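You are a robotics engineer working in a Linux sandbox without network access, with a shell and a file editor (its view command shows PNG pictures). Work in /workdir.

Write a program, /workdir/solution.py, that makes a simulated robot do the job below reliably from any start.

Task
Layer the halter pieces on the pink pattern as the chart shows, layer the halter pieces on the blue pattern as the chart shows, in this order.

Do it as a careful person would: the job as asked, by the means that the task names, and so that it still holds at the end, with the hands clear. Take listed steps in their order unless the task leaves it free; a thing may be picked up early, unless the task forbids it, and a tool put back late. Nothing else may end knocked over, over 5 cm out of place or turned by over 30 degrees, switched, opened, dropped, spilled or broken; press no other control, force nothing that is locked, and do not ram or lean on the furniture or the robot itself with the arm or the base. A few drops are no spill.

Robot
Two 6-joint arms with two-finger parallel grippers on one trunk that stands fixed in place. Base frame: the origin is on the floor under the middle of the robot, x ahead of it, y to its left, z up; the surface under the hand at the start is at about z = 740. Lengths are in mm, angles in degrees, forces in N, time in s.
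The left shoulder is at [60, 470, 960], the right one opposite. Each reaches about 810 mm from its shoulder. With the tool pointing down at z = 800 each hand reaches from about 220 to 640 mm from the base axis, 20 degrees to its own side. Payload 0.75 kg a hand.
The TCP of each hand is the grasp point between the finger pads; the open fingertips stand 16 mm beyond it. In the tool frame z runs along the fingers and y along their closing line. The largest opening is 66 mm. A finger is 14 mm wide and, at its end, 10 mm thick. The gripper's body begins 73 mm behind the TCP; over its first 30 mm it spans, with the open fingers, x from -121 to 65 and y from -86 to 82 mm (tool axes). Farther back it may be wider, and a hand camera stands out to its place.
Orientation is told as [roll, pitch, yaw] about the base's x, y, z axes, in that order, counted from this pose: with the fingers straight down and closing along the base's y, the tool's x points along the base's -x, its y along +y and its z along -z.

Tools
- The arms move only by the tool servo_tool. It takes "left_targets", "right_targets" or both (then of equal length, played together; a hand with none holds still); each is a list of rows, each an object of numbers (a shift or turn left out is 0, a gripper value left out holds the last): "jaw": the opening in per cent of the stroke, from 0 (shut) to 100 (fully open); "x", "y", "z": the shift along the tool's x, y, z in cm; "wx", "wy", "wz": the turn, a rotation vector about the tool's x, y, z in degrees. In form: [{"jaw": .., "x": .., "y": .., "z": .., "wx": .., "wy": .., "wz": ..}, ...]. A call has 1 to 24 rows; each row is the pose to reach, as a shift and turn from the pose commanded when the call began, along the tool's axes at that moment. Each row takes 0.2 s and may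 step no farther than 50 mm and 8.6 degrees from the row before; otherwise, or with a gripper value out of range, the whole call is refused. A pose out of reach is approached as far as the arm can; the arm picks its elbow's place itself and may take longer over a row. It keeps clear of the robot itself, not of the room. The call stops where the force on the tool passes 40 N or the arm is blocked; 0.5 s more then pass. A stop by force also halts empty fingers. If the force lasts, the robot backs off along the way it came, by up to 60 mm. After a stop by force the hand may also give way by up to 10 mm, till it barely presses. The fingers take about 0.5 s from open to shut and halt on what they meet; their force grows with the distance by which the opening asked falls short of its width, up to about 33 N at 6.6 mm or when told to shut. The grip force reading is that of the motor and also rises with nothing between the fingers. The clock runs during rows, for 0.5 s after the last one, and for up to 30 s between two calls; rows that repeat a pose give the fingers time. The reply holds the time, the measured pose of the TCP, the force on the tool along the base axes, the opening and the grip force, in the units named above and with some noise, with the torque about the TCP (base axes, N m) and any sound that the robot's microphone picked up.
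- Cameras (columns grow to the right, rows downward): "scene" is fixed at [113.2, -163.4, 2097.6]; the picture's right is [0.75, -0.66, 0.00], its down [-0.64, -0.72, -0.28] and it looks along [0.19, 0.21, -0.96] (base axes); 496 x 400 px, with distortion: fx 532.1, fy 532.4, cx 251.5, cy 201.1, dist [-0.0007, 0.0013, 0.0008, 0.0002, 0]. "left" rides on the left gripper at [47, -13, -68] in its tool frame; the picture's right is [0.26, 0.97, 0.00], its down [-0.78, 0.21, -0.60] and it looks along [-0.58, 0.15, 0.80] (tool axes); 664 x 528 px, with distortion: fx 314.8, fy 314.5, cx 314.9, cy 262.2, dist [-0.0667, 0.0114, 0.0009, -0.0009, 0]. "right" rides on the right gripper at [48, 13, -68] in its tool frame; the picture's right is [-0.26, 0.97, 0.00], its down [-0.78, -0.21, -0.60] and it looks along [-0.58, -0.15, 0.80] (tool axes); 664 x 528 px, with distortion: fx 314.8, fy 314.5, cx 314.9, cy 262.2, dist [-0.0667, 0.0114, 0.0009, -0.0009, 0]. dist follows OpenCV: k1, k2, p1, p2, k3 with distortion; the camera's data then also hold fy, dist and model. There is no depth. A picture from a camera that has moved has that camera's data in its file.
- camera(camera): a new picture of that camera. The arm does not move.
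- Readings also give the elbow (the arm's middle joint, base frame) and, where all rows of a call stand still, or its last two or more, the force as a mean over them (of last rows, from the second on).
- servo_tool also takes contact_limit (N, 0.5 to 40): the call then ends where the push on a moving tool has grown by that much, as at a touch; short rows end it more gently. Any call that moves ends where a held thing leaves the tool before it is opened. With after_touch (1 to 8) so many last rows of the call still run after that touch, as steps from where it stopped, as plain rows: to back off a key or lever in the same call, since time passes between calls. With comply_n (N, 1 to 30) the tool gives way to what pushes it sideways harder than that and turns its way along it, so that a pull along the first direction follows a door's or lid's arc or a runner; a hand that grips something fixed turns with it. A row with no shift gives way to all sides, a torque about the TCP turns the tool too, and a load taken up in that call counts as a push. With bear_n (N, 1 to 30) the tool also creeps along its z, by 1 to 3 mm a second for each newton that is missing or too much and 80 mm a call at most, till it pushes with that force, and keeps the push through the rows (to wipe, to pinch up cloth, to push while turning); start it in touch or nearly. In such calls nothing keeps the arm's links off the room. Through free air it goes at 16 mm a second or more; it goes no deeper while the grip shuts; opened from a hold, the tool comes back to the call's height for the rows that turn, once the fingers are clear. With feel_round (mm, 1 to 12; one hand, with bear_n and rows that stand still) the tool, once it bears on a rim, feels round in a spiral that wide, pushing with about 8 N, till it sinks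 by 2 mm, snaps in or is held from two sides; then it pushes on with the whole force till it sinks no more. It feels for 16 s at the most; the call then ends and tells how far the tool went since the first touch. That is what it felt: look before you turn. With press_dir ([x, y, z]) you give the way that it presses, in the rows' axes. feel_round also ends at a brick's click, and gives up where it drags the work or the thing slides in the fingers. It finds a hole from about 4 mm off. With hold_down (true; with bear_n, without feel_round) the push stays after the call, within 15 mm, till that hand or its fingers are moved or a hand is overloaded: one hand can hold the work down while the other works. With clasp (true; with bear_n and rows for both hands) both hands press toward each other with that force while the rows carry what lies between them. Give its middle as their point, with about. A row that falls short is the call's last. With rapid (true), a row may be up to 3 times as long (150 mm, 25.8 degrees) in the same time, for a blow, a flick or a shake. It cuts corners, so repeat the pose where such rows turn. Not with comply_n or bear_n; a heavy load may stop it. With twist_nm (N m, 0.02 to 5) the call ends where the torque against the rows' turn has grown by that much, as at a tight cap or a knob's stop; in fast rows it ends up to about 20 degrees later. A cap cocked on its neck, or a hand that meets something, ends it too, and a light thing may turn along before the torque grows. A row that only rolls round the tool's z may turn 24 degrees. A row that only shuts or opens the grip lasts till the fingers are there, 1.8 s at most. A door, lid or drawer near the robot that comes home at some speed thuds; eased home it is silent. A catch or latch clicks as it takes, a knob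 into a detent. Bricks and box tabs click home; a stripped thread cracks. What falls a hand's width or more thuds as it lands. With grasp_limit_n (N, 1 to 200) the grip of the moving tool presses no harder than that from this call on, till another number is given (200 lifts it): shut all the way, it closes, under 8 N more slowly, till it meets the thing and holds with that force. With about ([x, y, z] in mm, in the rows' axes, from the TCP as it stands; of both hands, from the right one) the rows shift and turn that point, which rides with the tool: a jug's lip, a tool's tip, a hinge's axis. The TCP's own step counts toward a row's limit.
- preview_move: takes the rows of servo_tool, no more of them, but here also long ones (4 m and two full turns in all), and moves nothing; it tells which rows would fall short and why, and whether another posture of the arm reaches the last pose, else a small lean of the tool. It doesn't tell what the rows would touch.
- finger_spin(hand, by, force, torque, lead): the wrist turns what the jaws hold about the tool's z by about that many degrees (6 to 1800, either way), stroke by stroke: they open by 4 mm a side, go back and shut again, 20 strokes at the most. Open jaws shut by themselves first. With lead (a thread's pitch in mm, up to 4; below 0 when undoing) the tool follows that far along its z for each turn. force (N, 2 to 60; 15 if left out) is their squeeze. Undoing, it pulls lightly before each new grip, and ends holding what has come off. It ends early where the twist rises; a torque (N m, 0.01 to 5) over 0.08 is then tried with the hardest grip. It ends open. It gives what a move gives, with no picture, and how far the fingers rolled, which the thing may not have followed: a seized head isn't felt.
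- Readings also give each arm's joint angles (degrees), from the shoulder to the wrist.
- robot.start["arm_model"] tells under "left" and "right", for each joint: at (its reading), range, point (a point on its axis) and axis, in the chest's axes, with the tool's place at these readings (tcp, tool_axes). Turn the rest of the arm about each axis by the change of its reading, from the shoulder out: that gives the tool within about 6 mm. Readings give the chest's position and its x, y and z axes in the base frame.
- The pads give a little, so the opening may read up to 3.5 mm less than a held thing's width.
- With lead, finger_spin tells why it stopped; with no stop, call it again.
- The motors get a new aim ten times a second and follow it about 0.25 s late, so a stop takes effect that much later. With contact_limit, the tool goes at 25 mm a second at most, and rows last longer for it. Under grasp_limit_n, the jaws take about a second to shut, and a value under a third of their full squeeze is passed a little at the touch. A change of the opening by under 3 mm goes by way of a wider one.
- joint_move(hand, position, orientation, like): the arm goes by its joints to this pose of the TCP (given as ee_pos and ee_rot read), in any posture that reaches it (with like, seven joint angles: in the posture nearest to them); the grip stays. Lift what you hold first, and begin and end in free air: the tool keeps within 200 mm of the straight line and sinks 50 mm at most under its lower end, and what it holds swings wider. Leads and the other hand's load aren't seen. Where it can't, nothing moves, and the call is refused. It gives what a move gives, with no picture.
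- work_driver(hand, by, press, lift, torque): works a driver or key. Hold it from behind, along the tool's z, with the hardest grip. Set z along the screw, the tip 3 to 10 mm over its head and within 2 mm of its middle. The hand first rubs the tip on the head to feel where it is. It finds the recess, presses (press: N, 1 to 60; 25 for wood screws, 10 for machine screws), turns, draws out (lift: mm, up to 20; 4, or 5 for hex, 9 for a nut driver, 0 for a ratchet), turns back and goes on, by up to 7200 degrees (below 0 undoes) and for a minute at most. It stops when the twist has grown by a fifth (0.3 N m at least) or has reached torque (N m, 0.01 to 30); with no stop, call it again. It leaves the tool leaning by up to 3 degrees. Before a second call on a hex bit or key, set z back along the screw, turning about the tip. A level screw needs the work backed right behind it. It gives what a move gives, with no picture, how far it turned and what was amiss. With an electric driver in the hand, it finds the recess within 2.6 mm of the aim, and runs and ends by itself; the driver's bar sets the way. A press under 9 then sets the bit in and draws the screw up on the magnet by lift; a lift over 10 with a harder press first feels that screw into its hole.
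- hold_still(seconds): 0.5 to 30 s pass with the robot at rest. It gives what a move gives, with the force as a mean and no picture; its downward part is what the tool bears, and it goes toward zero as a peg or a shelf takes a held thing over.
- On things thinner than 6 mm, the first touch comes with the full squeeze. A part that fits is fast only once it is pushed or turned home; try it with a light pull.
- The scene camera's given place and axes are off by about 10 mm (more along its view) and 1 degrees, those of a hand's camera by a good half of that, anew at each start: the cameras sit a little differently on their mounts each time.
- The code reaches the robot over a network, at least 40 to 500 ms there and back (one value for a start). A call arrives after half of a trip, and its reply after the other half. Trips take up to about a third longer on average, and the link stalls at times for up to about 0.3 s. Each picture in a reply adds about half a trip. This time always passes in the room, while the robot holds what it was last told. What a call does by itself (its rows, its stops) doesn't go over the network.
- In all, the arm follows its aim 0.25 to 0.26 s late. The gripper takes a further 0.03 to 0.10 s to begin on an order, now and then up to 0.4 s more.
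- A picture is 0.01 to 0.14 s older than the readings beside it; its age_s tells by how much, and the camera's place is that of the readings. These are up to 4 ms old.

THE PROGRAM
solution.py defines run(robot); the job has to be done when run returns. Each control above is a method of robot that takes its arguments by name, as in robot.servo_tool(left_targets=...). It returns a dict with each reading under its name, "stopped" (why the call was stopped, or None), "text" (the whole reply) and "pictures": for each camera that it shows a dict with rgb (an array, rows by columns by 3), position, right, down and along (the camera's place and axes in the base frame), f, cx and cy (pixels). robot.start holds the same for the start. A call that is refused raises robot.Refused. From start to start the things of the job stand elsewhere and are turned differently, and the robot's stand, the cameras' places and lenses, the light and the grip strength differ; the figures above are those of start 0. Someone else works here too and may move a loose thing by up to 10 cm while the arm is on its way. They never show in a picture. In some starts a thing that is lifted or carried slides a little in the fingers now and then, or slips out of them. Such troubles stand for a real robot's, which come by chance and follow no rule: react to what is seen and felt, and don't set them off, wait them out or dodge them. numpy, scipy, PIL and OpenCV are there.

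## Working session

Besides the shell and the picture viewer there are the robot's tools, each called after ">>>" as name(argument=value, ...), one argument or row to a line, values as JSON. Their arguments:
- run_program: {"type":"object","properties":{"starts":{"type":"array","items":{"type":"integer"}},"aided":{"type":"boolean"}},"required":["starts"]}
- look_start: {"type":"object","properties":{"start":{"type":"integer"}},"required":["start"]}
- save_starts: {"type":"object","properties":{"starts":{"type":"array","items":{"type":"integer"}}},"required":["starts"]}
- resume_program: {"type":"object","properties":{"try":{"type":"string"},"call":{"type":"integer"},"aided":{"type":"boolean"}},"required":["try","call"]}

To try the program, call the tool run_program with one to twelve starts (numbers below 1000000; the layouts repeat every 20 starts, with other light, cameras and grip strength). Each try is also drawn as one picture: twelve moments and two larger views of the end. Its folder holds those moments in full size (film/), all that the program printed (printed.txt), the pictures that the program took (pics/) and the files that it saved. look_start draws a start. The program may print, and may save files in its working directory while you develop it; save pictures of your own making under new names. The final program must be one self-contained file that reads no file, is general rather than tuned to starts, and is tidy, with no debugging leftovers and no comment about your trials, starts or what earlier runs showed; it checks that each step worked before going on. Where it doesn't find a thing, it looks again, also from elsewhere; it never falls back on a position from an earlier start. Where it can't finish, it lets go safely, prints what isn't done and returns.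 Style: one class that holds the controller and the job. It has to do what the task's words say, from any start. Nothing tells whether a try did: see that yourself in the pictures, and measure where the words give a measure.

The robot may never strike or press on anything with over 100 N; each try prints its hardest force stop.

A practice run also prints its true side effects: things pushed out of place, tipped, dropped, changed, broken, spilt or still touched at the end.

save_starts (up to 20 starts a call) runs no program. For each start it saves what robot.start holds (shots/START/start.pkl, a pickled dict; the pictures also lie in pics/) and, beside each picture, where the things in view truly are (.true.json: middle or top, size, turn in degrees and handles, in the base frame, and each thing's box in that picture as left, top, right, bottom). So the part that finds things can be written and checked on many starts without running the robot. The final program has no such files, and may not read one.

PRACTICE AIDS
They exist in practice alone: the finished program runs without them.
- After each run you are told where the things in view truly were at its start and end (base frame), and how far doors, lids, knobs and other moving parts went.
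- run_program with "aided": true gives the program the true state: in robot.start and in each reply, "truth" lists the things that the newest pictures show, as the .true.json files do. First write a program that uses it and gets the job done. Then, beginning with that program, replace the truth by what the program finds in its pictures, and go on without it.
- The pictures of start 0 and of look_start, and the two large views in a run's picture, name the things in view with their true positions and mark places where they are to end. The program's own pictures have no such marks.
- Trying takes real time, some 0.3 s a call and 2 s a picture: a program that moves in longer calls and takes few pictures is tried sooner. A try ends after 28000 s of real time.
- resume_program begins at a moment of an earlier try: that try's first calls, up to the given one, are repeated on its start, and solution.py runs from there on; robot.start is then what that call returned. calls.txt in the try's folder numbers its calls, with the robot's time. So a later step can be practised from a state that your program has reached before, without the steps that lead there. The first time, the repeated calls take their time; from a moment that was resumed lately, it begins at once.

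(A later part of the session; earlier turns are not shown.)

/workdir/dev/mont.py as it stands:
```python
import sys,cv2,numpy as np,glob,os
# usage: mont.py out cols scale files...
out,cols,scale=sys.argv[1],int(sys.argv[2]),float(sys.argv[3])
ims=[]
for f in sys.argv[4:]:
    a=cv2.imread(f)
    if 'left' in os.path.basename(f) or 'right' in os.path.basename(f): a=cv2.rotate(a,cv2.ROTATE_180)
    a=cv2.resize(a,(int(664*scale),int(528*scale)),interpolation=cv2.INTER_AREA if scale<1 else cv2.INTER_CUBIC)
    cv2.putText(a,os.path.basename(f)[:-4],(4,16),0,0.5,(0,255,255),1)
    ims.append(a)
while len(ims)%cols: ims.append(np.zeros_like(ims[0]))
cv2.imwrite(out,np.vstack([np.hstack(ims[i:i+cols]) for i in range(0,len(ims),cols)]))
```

View /workdir/tmp/a.png

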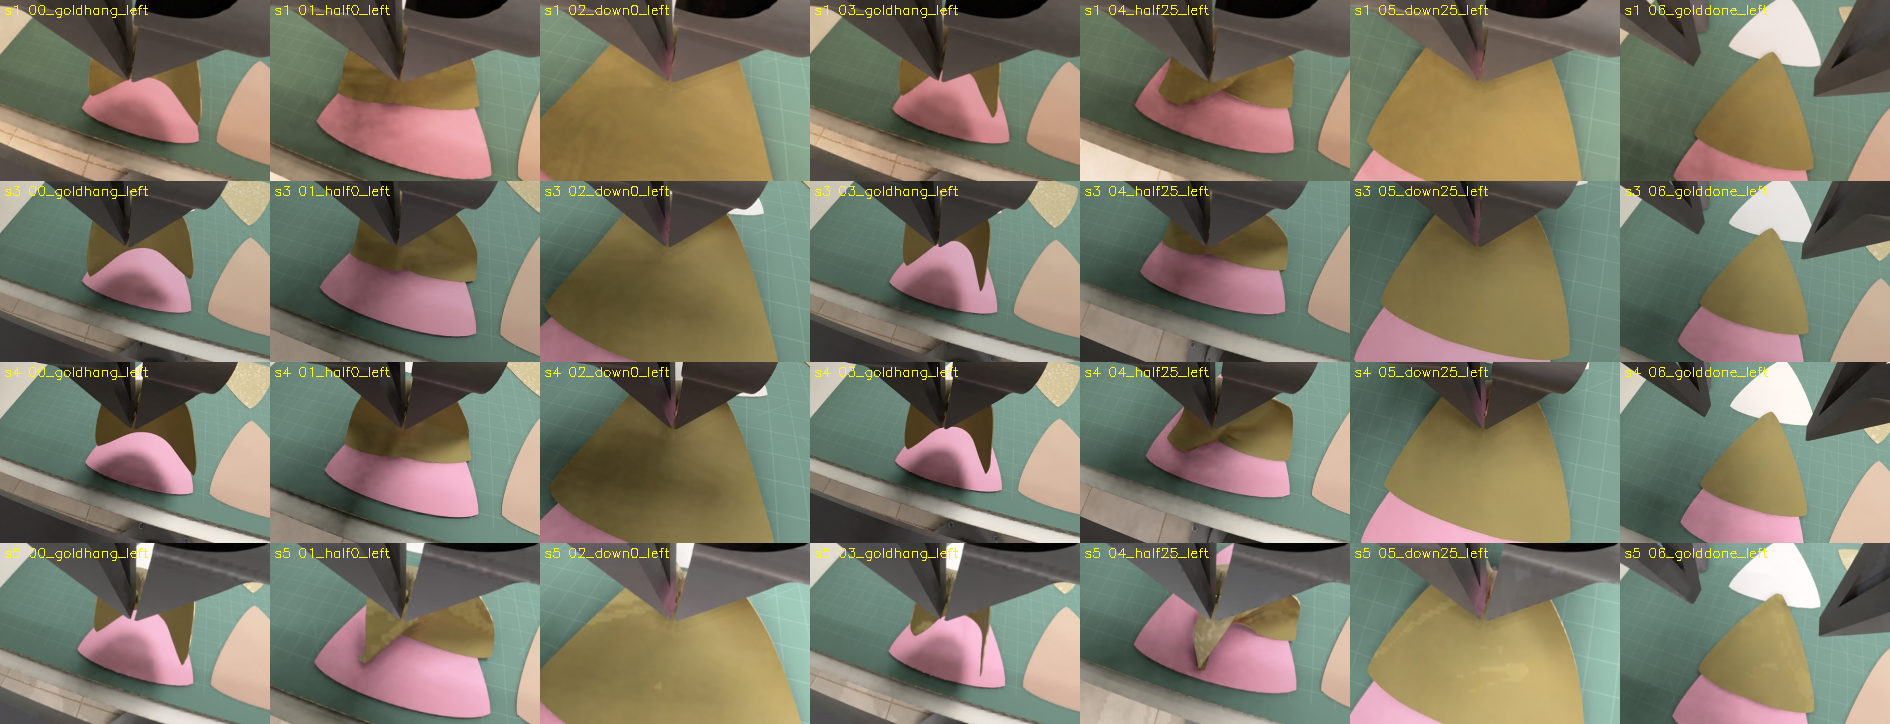

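```bash
cd /workdir; for s in 1 5; do grep -E "T (goldhang|half|down|golddone)|hang  |down  " runs/012_start$s/log.txt | sed 's/miss.*//' | cut -c1-130; done; grep -h land runs/012*/log.txt; python3 dev/mont.py tmp/a.png 3 0.9 shots/16/pics/000_scene.png shots/19/pics/000_scene.png  runs/012_start1/film/$(ls runs/012_start1/film | sed -n 7p)
```

```text
   T goldhang gold [272, 140, 849] [[249, 82, 804], [285, 114, 797], [252, 196, 799], [251, 196, 807]] 914.0
  hang     t=47 l tip [239.8 140.9 899.8] 
   T half0 gold [302, 148, 788] [[298, 76, 754], [319, 84, 765], [295, 214, 768], [274, 214, 754]] 847.0
  down     t=55 l tip [357.  139.2 778. ] 
   T down0 gold [343, 146, 761] [[299, 76, 754], [380, 108, 777], [375, 188, 770], [307, 221, 750]] 792.0
   T goldhang gold [275, 147, 850] [[253, 98, 807], [301, 134, 799], [253, 198, 800], [252, 198, 807]] 915.0
  hang     t=60 l tip [239.6 144.3 901.2] 
   T half25 gold [296, 138, 787] [[280, 71, 754], [308, 78, 775], [297, 195, 768], [263, 202, 754]] 845.0
  down     t=68 l tip [355.1 140.6 777.9] 
   T down25 gold [335, 143, 758] [[293, 70, 754], [376, 108, 768], [376, 179, 768], [292, 215, 753]] 786.0
   T golddone gold [339, 143, 753] [[310, 73, 751], [430, 144, 752], [292, 215, 753], [290, 76, 754]] 755.0
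   T goldhang gold [278, 139, 851] [[281, 108, 799], [298, 160, 797], [259, 190, 807], [249, 93, 812]] 912.0
  hang     t=46 l tip [245.4 142.7 904.3] 
   T half0 gold [300, 134, 789] [[288, 65, 755], [305, 70, 775], [305, 174, 824], [257, 181, 754]] 843.0
  down     t=53 l tip [358.2 141.7 778.5] 
   T down0 gold [342, 136, 759] [[360, 87, 768], [385, 169, 769], [304, 208, 753], [301, 63, 754]] 787.0
   T goldhang gold [275, 139, 847] [[286, 109, 797], [299, 153, 794], [262, 185, 808], [238, 106, 808]] 912.0
  hang     t=58 l tip [247.9 145.9 904.7] 
   T half25 gold [294, 129, 786] [[286, 70, 754], [318, 98, 794], [285, 161, 759], [240, 150, 762]] 840.0
  down     t=65 l tip [359.8 141.5 779.1] 
   T down25 gold [336, 139, 758] [[373, 106, 772], [380, 171, 766], [298, 213, 754], [291, 68, 755]] 784.0
   T golddone gold [341, 138, 753] [[426, 129, 756], [427, 139, 756], [298, 212, 752], [291, 68, 752]] 758.0
   land 751.4:7 749.2:8 749.1:10 749.1:16 xy [ 0.4 -0.9]
   land 749.6:12 749.6:12 xy [-0.3  1.1]
   land 750.0:4 750.1:5 749.2:9 749.2:8 749.1:11 xy [-2.   1.5]
   land 752.3:5 750.3:6 750.2:11 750.2:13 xy [ 1.7 -2.8]
```

View /workdir/tmp/a.png

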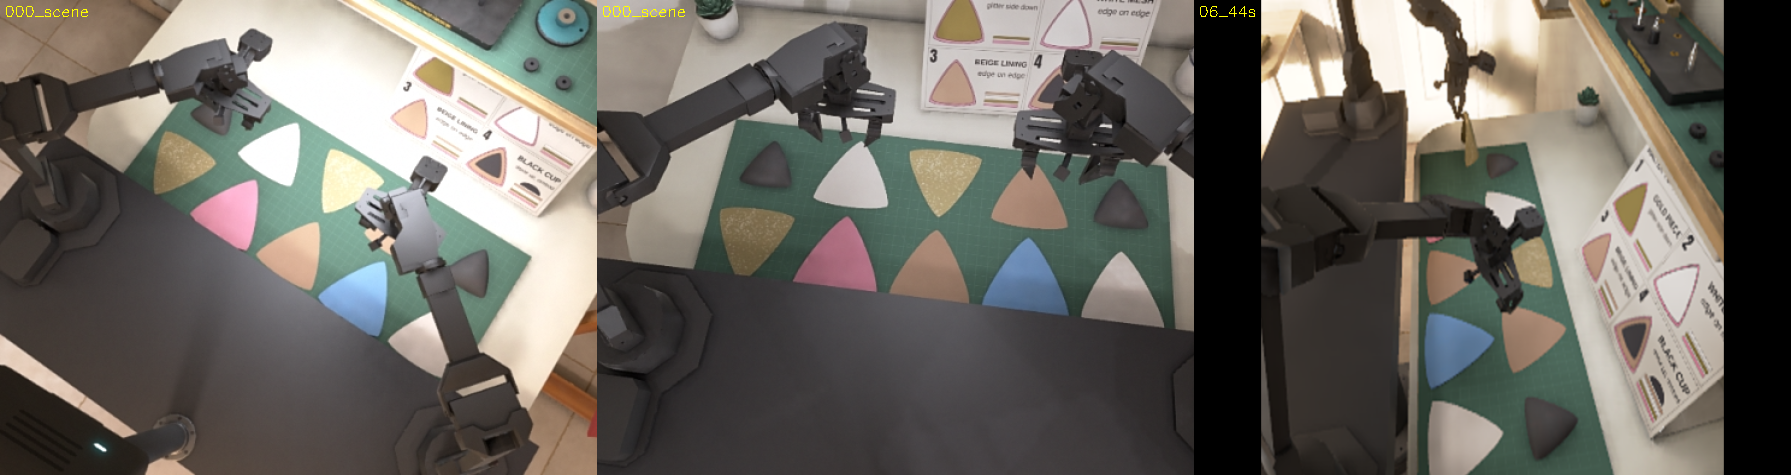

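```bash
cd /workdir && ls && ls dev runs && cat dev/core.py
```

```text
dev
pics
runs
shots
solution.py
start0
tmp
dev:
core.py
crop.py
e1.py
e2.py
e3.py
e4.py
e5.py
e6.py
e7.py
e8.py
e9.py
kin0.py
lib0.py
mont.py
show.sh
vis0.py
xlib.py

runs:
002_start2
003_start2
004_start16
005_start2
006_start2
007_start2
008_start2
008_start22
008_start42
008_start7
009_start1
009_start3
009_start4
009_start5
009_start6
009_start8
010_start1
010_start3
010_start4
010_start5
010_start6
011_start1
011_start3
011_start4
012_start1
012_start3
012_start4
012_start5
"""Layers the halter pieces on the pink pattern and then on the blue one.

Lengths are in mm and angles in radians. A hand's pose is the middle between its fingertips with the tool's
axes. Places are told in the frame of the cutting mat's grid, which lies close to the robot's base frame.
"""
from types import SimpleNamespace

import cv2
import numpy as np
from scipy import ndimage
from scipy.spatial.transform import Rotation

HANDS = ("left", "right")
JOINTS = [0, 1, 3, 4, 5, 6]
UP = np.array([0.0, 0.0, 1.0])
DOWNWARD = np.diag([-1.0, 1.0, -1.0])
STROKE = 66.0
TIP = np.array([3.8, 0.0, 16.0])
FRICTION = np.radians([[-0.15, -1.4, -0.4, -0.17, -0.35, -0.25], [0.15, 0.95, 0.4, 0.17, 0.35, 0.25]])

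# Silhouette of a fingertip, from the middle of its end: pairs of points along three edges.
FINGER_EDGES = np.array([[[3.5, 0, 0], [-3.5, 0, 0]], [[-5.4, 0.1, -1.2], [-15.4, 2.8, -30]],
                         [[11.2, 14.4, -30], [5.2, 2.4, -1.2]]])

MAT_Z = 749.0
GRID = np.array([19.95, 20.0])

# Half of a cloth piece's outline, from the apex round to the middle of the base.
HALF_OUTLINE = np.array([[75, 0], [71.6, 5], [66.4, 10], [53.4, 20], [38.3, 30], [21.1, 40], [2.2, 50],
                         [-19.3, 60], [-31.7, 65], [-46.3, 70], [-54.6, 72], [-63, 73], [-64.8, 70],
                         [-67.1, 65], [-68.7, 60], [-70.8, 50], [-72.3, 40], [-74.1, 20], [-74.8, 0]])
OUTLINE = np.vstack([HALF_OUTLINE, HALF_OUTLINE[-2:0:-1] * [1, -1]])
CORNERS = np.array([[75.0, 0.0], [-63.0, 73.0], [-63.0, -73.0]])
WEIGHT_CENTRE = np.array([-17.0, 0.0])
PATTERN_SCALE = 1.067


def rotation(vector):
    return Rotation.from_rotvec(vector).as_matrix()


def rotvec(matrix):
    return Rotation.from_matrix(matrix).as_rotvec()


def unit(v):
    return v / np.linalg.norm(v, axis=-1, keepdims=True)


def wrap(value, period=2 * np.pi):
    return (value + period / 2) % period - period / 2


def turned(points, angle):
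    c, s = np.cos(angle), np.sin(angle)
    return np.asarray(points) @ np.array([[c, s], [-s, c]])


def placed(points, pose):
    return turned(points, pose[2]) + pose[:2]


def raised(points, z):
    points = np.asarray(points, float)
    return np.concatenate([points, np.broadcast_to(z, points.shape[:-1])[..., None]], -1)


def tool_axes(yaw, tilt=0.0):
    """Fingers down, turned about the vertical, then tilted about their closing line."""
    return rotation(UP * yaw) @ rotation([0, tilt, 0]) @ DOWNWARD


def camera_axes(picture):
    u, _, v = np.linalg.svd(np.column_stack([picture["right"], picture["down"], picture["along"]]))
    return u @ v


def project(picture, place, axes, points):
    """Pixels of points; those outside the lens's field fall far off the picture."""
    local = (points - place) @ axes
    depth = np.maximum(local[..., 2], 1e-3)
    x, y = local[..., 0] / depth, local[..., 1] / depth
    k1, k2, p1, p2, k3 = picture.get("dist", np.zeros(5))
    r2 = np.minimum(x * x + y * y, 4.0)
    radial = 1 + r2 * (k1 + r2 * (k2 + r2 * k3))
    u = picture["f"] * (x * radial + 2 * p1 * x * y + p2 * (r2 + 2 * x * x)) + picture["cx"]
    v = picture.get("fy", picture["f"]) * (y * radial + p1 * (r2 + 2 * y * y) + 2 * p2 * x * y) + picture["cy"]
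    return np.where((r2 < 4.0)[..., None], np.stack([u, v], -1), -1e3)


def rays(picture, pixels):
    lens = np.array([[picture["f"], 0, picture["cx"]], [0, picture.get("fy", picture["f"]), picture["cy"]], [0, 0, 1]])
    flat = cv2.undistortPointsIter(np.asarray(pixels, float).reshape(-1, 1, 2), lens,
                                   np.asarray(picture.get("dist", np.zeros(5)), float), None, None, (3, 20, 1e-9))
    return raised(flat.reshape(-1, 2), 1.0)


def sample(image, pixels):
    flat = pixels.reshape(pixels.shape[0], -1, 2).astype(np.float32)
    values = cv2.remap(image, flat[..., 0], flat[..., 1], cv2.INTER_LINEAR)
    return values.reshape(pixels.shape[:-1] + image.shape[2:])


def rim(outline, count):
    """Evenly spaced points on a closed outline, with their outward normals."""
    closed = np.vstack([outline, outline[:1]])
    run = np.r_[0, np.cumsum(np.linalg.norm(np.diff(closed, axis=0), axis=1))]
    at = (np.arange(count) + 0.5) * run[-1] / count
    side = np.searchsorted(run, at) - 1
    along = unit(closed[side + 1] - closed[side])
    return closed[side] + along * (at - run[side])[:, None], np.column_stack([along[:, 1], -along[:, 0]])


class GiveUp(Exception):
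    """A step cannot be done."""


class HalterJob:
    def __init__(self, robot):
        self.robot = robot
        self.state = robot.start
        self.arms = {hand: self.describe_arm(hand) for hand in HANDS}
        self.grid_origin = None

    # ---------------------------------------------------------------- kinematics

    def describe_arm(self, hand):
        model, chest = self.state["arm_model"][hand], np.array(self.state["chest position"])
        picture = self.state["pictures"][hand]
        tcp, axes = self.read_pose(hand)
        u, _, v = np.linalg.svd(np.array(model["tool_axes"]).T)
        arm = SimpleNamespace(
            name=hand, home=np.radians(model["at"])[JOINTS], limits=np.radians(model["range"])[JOINTS],
            points=np.array(model["point"])[JOINTS] + chest, pivots=unit(np.array(model["axis"])[JOINTS]),
            tcp=np.array(model["tcp"]) + chest, axes=u @ v, side=1.0 if hand == "left" else -1.0,
            mount=axes.T @ (picture["position"] - tcp), mount_axes=axes.T @ camera_axes(picture),
            errors=np.zeros(24), expected=np.zeros(24), sightings=[], tip=TIP.copy(),
            band=FRICTION.copy(), slide=np.full(6, 0.5),
            command=(tcp, axes), jaw=STROKE)
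        arm.q = arm.aim = arm.home
        return arm

    def read_pose(self, hand):
        turn = Rotation.from_euler("xyz", self.state[hand + "_ee_rot"], degrees=True).as_matrix()
        return np.array(self.state[hand + "_ee_pos"], float), turn @ DOWNWARD

    @staticmethod
    def chain(arm, q):
        """The TCP, the tool's axes, and the joints' axes and places, as the robot itself reckons them."""
        axes, shift, pivots, points = np.eye(3), np.zeros(3), np.empty((6, 3)), np.empty((6, 3))
        for i, turn in enumerate(rotation(arm.pivots * (q - arm.home)[:, None])):
            pivots[i], points[i] = axes @ arm.pivots[i], axes @ arm.points[i] + shift
            axes = axes @ turn
            shift = points[i] - axes @ arm.points[i]
        return axes @ arm.tcp + shift, axes @ arm.axes, pivots, points

    def true_chain(self, arm, q):
        """The same with the arm's errors: joint offsets, sag, and the turn and shift of its foot."""
        tcp, _, pivots, points = self.chain(arm, q)
        load = np.cross(pivots, tcp - points)[:, 2] / 400
        tcp, axes, pivots, points = self.chain(arm, q + arm.errors[:6] + arm.errors[6:12] * load)
        turn, foot = rotation(arm.errors[12:15]), arm.points[1]
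        shift = foot + arm.errors[15:18] - turn @ foot
        return turn @ tcp + shift, turn @ axes, pivots @ turn.T, points @ turn.T + shift, load

    def tip_pose(self, arm, q=None):
        tcp, axes = self.true_chain(arm, arm.q if q is None else q)[:2]
        return tcp + axes @ (arm.tip + arm.errors[21:] - arm.expected[21:]), axes

    def camera_pose(self, arm, q):
        tcp, axes = self.true_chain(arm, q)[:2]
        return tcp + axes @ (arm.mount + arm.errors[21:]), axes @ rotation(arm.errors[18:21]) @ arm.mount_axes

    def solve(self, arm, place, axes, seed, as_read=False):
        """Joint readings for a pose of the fingertips, or of the TCP as read; and how far they miss it."""
        q = seed.copy()
        for _ in range(40):
            at, now, pivots, points = (self.chain if as_read else self.true_chain)(arm, q)[:4]
            if not as_read:
                at = at + now @ (arm.tip + arm.errors[21:] - arm.expected[21:])
            miss = np.r_[place - at, 200 * rotvec(axes @ now.T)]
            if np.linalg.norm(miss) < 0.02:
                break
            jacobian = np.vstack([np.cross(pivots, at - points).T, 200 * pivots.T])
            step = np.linalg.solve(jacobian.T @ jacobian + 9 * np.eye(6), jacobian.T @ miss)
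            q = np.clip(q + step / max(1, np.abs(step).max() / 0.4), *arm.limits.T)
        return q, np.linalg.norm(miss)

    # ---------------------------------------------------------------- motion

    def note(self, reply):
        self.state = reply
        for arm in self.arms.values():
            seed = np.radians(reply[arm.name + "_joint angles"])[JOINTS]
            arm.q = self.solve(arm, *self.read_pose(arm.name), seed, as_read=True)[0]

    def send(self, arm, poses, **options):
        """Plays (TCP, axes, opening) rows as the robot reckons them; returns why it stopped, if it did."""
        rows, (tcp, axes) = [], arm.command
        for place, turn, jaw in poses:
            spin = rotvec(axes.T @ turn)
            parts = int(max(np.linalg.norm(place - tcp) / 48, np.linalg.norm(spin) / np.radians(8.3))) + 1
            rows += [(tcp + (place - tcp) * k / parts, axes @ rotation(spin * k / parts), jaw)
                     for k in range(1, parts + 1)]
            tcp, axes = place, turn
        for first in range(0, len(rows), 24):
            tcp, axes = arm.command
            targets = []
            for place, turn, jaw in rows[first:first + 24]:
                values = np.r_[axes.T @ (place - tcp) / 10, np.degrees(rotvec(axes.T @ turn)), 100 * jaw / STROKE]
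                targets.append(dict(zip(("x", "y", "z", "wx", "wy", "wz", "jaw"), values.tolist())))
            self.note(self.robot.servo_tool(**{arm.name + "_targets": targets}, **options))
            arm.command, arm.jaw = (place, turn), jaw
            if self.state["stopped"]:
                arm.command, arm.aim, arm.slide = self.read_pose(arm.name), arm.q, np.full(6, 0.5)
                return self.state["stopped"]
        return None

    def led(self, arm):
        """The pose to command: each joint's aim is led by its friction, toward the way it last moved."""
        return self.chain(arm, arm.aim + arm.band[0] + arm.slide * (arm.band[1] - arm.band[0]))[:2]

    @staticmethod
    def learn_friction(arm):
        short = arm.aim - arm.q
        share = np.where(arm.slide == 1, [[0.4], [1]], np.where(arm.slide == 0, [[1], [0.4]], 0.4))
        band = np.clip(arm.band + share * short, -0.07, 0.07)
        width = np.clip(band[1] - band[0], 0.4 * np.ptp(FRICTION, axis=0), 3 * np.ptp(FRICTION, axis=0))
        held = band[0] + arm.slide * (band[1] - band[0])
        arm.band = np.array([held - arm.slide * width, held + (1 - arm.slide) * width])

    def follow(self, arm, poses, jaw=None, rest=1, touching=False, **options):
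        """Runs the fingertips through poses, a row each."""
        jaws = np.broadcast_to(arm.jaw if jaw is None else jaw, len(poses))
        rows = []
        for (place, axes), opening in zip(poses, jaws):
            q, miss = self.solve(arm, place, axes, arm.aim)
            if miss > 3:
                raise GiveUp(f"the {arm.name} hand cannot reach {np.round(place)}")
            arm.slide = np.clip(arm.slide + 3 * (q - arm.aim) / (arm.band[1] - arm.band[0]), 0, 1)
            arm.aim = q
            rows.append((*self.led(arm), opening))
        stopped = self.send(arm, rows + rows[-1:] * rest, **options)
        if rest and not touching and not stopped:
            self.learn_friction(arm)
        return stopped

    @staticmethod
    def line(start, end, step=35.0, turn=0.12):
        spin = rotvec(start[1].T @ end[1])
        count = int(max(np.linalg.norm(end[0] - start[0]) / step, np.linalg.norm(spin) / turn)) + 1
        return [(start[0] + (end[0] - start[0]) * k / count, start[1] @ rotation(spin * k / count))
                for k in range(1, count + 1)]

    def aimed(self, arm):
        return self.tip_pose(arm, arm.aim)

    def move(self, arm, place, axes=None, step=35.0, **options):
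        start = self.aimed(arm)
        end = np.asarray(place, float), start[1] if axes is None else axes
        return self.follow(arm, self.line(start, end, step), **options)

    def settle(self, arm, within=0.8, tries=4):
        """Urges on each joint that friction holds short of its aim."""
        for _ in range(tries):
            if np.linalg.norm(self.tip_pose(arm)[0] - self.aimed(arm)[0]) < within:
                break
            short = arm.aim - arm.q
            arm.slide = np.where(np.abs(short) > np.radians(0.07), short > 0, arm.slide).astype(float)
            self.send(arm, [(*self.led(arm), arm.jaw)] * 2)
            self.learn_friction(arm)

    def posture(self, arm, place, axes):
        """A first guess of the joints, elbow up, for a pose."""
        reach = (np.asarray(place) - 215 * axes[:, 2] - arm.points[1])[:2]
        bearing = np.arctan2(reach[1], reach[0])
        yaw = np.arctan2(-axes[0, 1], axes[1, 1])
        sense = arm.pivots[0, 2]
        return np.array([sense * bearing, 0.5, 1.5, 0.0, 1.1, wrap(yaw - bearing) * -sense])

    # ---------------------------------------------------------------- calibration

    def look(self, arm):
        """A picture from a hand at rest, with the camera's true pose; the mat's grid refines the arm's errors."""
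        picture = self.robot.camera(camera=arm.name)["pictures"][arm.name]
        axes = camera_axes(picture) @ arm.mount_axes.T
        q = self.solve(arm, picture["position"] - axes @ arm.mount, axes, arm.q, as_read=True)[0]
        arm.q = q
        return self.register(arm, picture, q)

    def register(self, arm, picture, q):
        place, axes = self.camera_pose(arm, q)
        found = self.fit_grid(picture, place, axes, sure=len(arm.sightings) >= 3)
        if found is not None:
            axes, height, node = found
            if self.grid_origin is None:
                self.grid_origin = place[:2] + node
            place = np.r_[place[:2] + wrap(self.grid_origin - place[:2] - node, GRID), MAT_Z + height]
            arm.sightings.append((q, place, axes))
            self.calibrate(arm)
        return SimpleNamespace(picture=picture, place=place, axes=axes, arm=arm, on_grid=found is not None,
                               image=cv2.GaussianBlur(picture["rgb"].astype(np.float32), (0, 0), 0.7))

    def calibrate(self, arm):
        spread = np.r_[np.radians([0.6, 0.5, 0.5, 3, 3, 3]), np.radians([0.4] * 6), np.radians([0.3] * 3), [6, 6, 3],
                       np.radians([0.4] * 3), [1.5] * 3]
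        scale = np.r_[[1 / 0.3] * 3, [1 / np.radians(0.06)] * 3]
        for _ in range(3):
            normal, pull = np.diag(spread ** -2.0), (arm.expected - arm.errors) / spread ** 2
            for q, place, axes in arm.sightings[:6] + arm.sightings[6:][-24:]:
                _, tool, pivots, points, load = self.true_chain(arm, q)
                at, now = self.camera_pose(arm, q)
                joints = np.vstack([np.cross(pivots, at - points).T, pivots.T])
                foot = np.vstack([np.cross(np.eye(3), at - points[1]).T, np.eye(3)])
                zero = np.zeros((3, 3))
                jacobian = np.hstack([joints, joints * load, foot, np.eye(6, 3), np.block([[zero, tool], [tool, zero]])])
                jacobian *= scale[:, None]
                miss = np.r_[place - at, rotvec(axes @ now.T)] * scale
                weight = 1 / np.sqrt(1 + miss @ miss / 50)
                normal += weight * jacobian.T @ jacobian
                pull += weight * jacobian.T @ miss
            arm.errors = arm.errors + np.linalg.solve(normal, pull)

    @staticmethod
    def mat_mask(rgb):
        red, green, blue = cv2.split(cv2.GaussianBlur(rgb.astype(np.float32), (0, 0), 1.5) + 4)
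        return (green > 1.12 * red) & (green > 0.97 * blue) & (green > 35)

    def grid_lines(self, rgb):
        """Pixels on thin bright lines of the mat, with the lines' directions and strengths."""
        mat = cv2.erode(self.mat_mask(rgb).astype(np.uint8), np.ones((7, 7), np.uint8)) > 0
        light = cv2.GaussianBlur(np.log(rgb.astype(np.float32).sum(2) + 30), (0, 0), 1.2)
        gx, gy = cv2.Sobel(light, -1, 1, 0) / 8, cv2.Sobel(light, -1, 0, 1) / 8
        xx, yy, xy = (cv2.Sobel(light, -1, *order) / 4 for order in ((2, 0), (0, 2), (1, 1)))
        a, b = (yy - xx) / 2, -xy
        strength = np.hypot(a, b) - (xx + yy) / 2
        across = np.arctan2(b, a) / 2
        offset = (gx * np.cos(across) + gy * np.sin(across)) / np.maximum(strength, 1e-6)
        ridge = mat & (xx + yy < 0) & (strength > 0.002)
        mean_a, mean_b, total = (cv2.GaussianBlur(v * strength * ridge, (0, 0), 2.5) for v in (a, b, np.hypot(a, b)))
        straight = np.hypot(mean_a, mean_b) / (total + 1e-12)
        v, u = np.nonzero(ridge & (np.abs(offset) < 0.6) & (straight > 0.7))
        best = np.argsort(-(strength * straight)[v, u])[:5000]
        v, u = v[best], u[best]
        pixels = np.column_stack([u + offset[v, u] * np.cos(across[v, u]), v + offset[v, u] * np.sin(across[v, u])])
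        angle = np.arctan2(mean_b[v, u], mean_a[v, u]) / 2
        return pixels, np.column_stack([-np.sin(angle), np.cos(angle)]), strength[v, u]

    def fit_grid(self, picture, place, axes, sure):
        """The camera's axes, its height and the way to a grid node under it, or None without a clear grid."""
        pixels, along, strength = self.grid_lines(picture["rgb"])
        if len(pixels) < 400:
            return None
        sight = unit(rays(picture, pixels))
        planes = unit(np.cross(sight, rays(picture, pixels + along)))
        near = (sight @ axes[2]) < -0.45
        if near.sum() < 400:
            return None
        sight, planes = sight[near], planes[near]
        trust = np.minimum(strength[near] / np.percentile(strength[near], 70), 1)
        each = np.arange(len(sight))

        # Each line's plane of sight holds one of the grid's two directions.
        askew = np.abs((planes @ axes.T)[:, :2]) / np.sqrt(np.maximum(1 - (sight @ axes.T)[:, :2] ** 2, 0.05))
        across = 1 - askew.argmin(1)
        trust = trust * (askew.min(1) < (0.15 if sure else 0.25))

        # Under the right turn and height the lines fall evenly spaced; their phase gives the node.
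        span, few = np.radians([0] if sure else np.arange(-7.5, 8, 1.25)), np.nonzero(trust)[0][::1 if sure else 5]
        heights = place[2] - MAT_Z + np.arange(-6, 7) * (0.5 if sure else 2.0)
        members, best = np.eye(2, dtype=np.float32)[across[few]] * trust[few, None].astype(np.float32), -1
        for turn in rotation(np.stack(np.meshgrid(span, span, span), -1).reshape(-1, 3)) @ axes:
            seen = sight[few] @ turn.T
            slope = seen[np.arange(len(few)), across[few]] / -seen[:, 2] / GRID[across[few]]
            phase = np.outer(2 * np.pi * heights, slope).astype(np.float32)
            sums = np.cos(phase) @ members + 1j * (np.sin(phase) @ members)
            score = np.abs(sums).sum(1)
            if score.max() > best:
                best, axes, height = score.max(), turn, heights[score.argmax()]
                node = np.angle(sums[score.argmax()]) / (2 * np.pi) * GRID

        for width in (4, 3, 2, 1.5, 1, 0.8, 0.8, 0.8):
            seen = sight @ axes.T
            hit = seen * (height / -seen[:, 2:])
            slant = np.eye(3)[across] + np.outer(hit[each, across] / height, UP)
            pixel = np.linalg.norm((slant @ axes)[:, :2], axis=1) * (hit @ axes[:, 2]) / picture["f"]
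            miss = wrap(hit[each, across] - node[across], GRID[across]) / pixel
            jacobian = np.column_stack([np.cross(hit, slant), slant[:, 2], -np.eye(2)[across]]) / pixel[:, None]
            weight = trust / (1 + (miss / width) ** 2) ** 2
            normal = jacobian.T * weight @ jacobian + 1e-3 * np.eye(6)
            step = -np.linalg.solve(normal, jacobian.T * weight @ miss)
            axes, height, node = rotation(step[:3]) @ axes, height + step[3], node + step[4:]
        doubt = np.sqrt(np.diag(np.linalg.inv(normal)))
        if trust[np.abs(miss) < 1].sum() < 0.6 * trust.sum() or doubt[3:].max() > 0.7:
            return None
        return axes, height, node

    def find_fingertips(self, arm, picture, opening):
        """Fits the fingertips' silhouettes, which tells how the camera sits on its mount; returns the fit's share."""
        steps = [np.linspace(0, 1, n)[:, None] for n in (6, 20, 20)]
        half = np.vstack([a + (b - a) * t for (a, b), t in zip(FINGER_EDGES, steps)]) + [0, opening / 2, 0]
        runs = np.vstack([np.tile(unit(b - a), (len(t), 1)) for (a, b), t in zip(FINGER_EDGES, steps)])
        points, runs = np.vstack([half, half * [1, -1, 1]]) + TIP, np.vstack([runs, runs * [-1, 1, -1]])

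        def seen(shift, where=points):
            return project(picture, arm.mount + shift, arm.mount_axes, where)

        def outward(shift):
            along = unit(seen(shift, points + runs) - seen(shift))
            return np.column_stack([-along[:, 1], along[:, 0]])

        light = cv2.GaussianBlur(picture["rgb"].max(2).astype(np.float32), (0, 0), 0.9)
        shifts = np.stack(np.meshgrid(*[np.arange(-20, 21, 1.33)] * 3), -1).reshape(-1, 1, 3)
        pixels, normals, level = seen(shifts), outward(np.zeros(3)), np.log(light + 15)
        contrast = sample(level, pixels + 3.5 * normals) - sample(level, pixels - 3.5 * normals)
        shift = shifts[np.argmax(np.clip(contrast, -0.4, 0.4).mean(1)), 0]
        for span in (5, 3, 2, 2):
            pixels, normals, t = seen(shift), outward(shift), np.arange(-span, span, 0.1)
            probe = pixels[:, None] + t[:, None] * normals[:, None]
            rise = sample(light, probe + 0.7 * normals[:, None]) - sample(light, probe - 0.7 * normals[:, None])
            miss = t[rise.argmax(1)]
            weight = np.clip(rise.max(1) / 10, 0, 1) / (1 + (2 * miss / span) ** 2) ** 2
            jacobian = np.column_stack([((seen(shift + d) - pixels) * normals).sum(1) for d in np.eye(3)])
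            shift = shift + np.linalg.solve(jacobian.T * weight @ jacobian + np.eye(3), jacobian.T * weight @ miss)
        arm.errors[21:] = arm.expected[21:] = shift
        return np.mean((np.abs(miss) < 1.2) & (rise.max(1) > 2))

    # ---------------------------------------------------------------- outlines

    def fit_outline(self, view, outline, pose, z, spans=(10, 5, 2.5, 1.5, 1.5)):
        """Draws an outline onto the colour edges near it; returns its pose, and each rim point's miss or NaN."""
        points, normals = rim(outline, 120)
        pose, size = np.array(pose, float), np.array(view.image.shape[1::-1])
        for span in spans:
            at, out, t = placed(points, pose), turned(normals, pose[2]), np.arange(-span - 1, span + 1.01, 0.25)
            pixels = project(view.picture, view.place, view.axes, raised(at[:, None] + t[:, None] * out[:, None], z))
            colours = sample(view.image, pixels)
            visible = ((pixels > 2) & (pixels < size - 3)).all((1, 2)) & (colours.max(2).min(1) > 45)
            change = np.linalg.norm(colours[:, 8:] - colours[:, :-8], axis=2)
            miss = t[4:-4][change.argmax(1)]
            weight = visible * np.clip(change.max(1) / 20, 0, 1) / (1 + (2 * miss / span) ** 2) ** 2
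            lever = at - pose[:2]
            jacobian = np.column_stack([out, lever[:, 0] * out[:, 1] - lever[:, 1] * out[:, 0]])
            pose += np.linalg.solve(jacobian.T * weight @ jacobian + np.diag([0.1, 0.1, 300]), jacobian.T * weight @ miss)
        return pose, np.where(visible, miss, np.nan)
```

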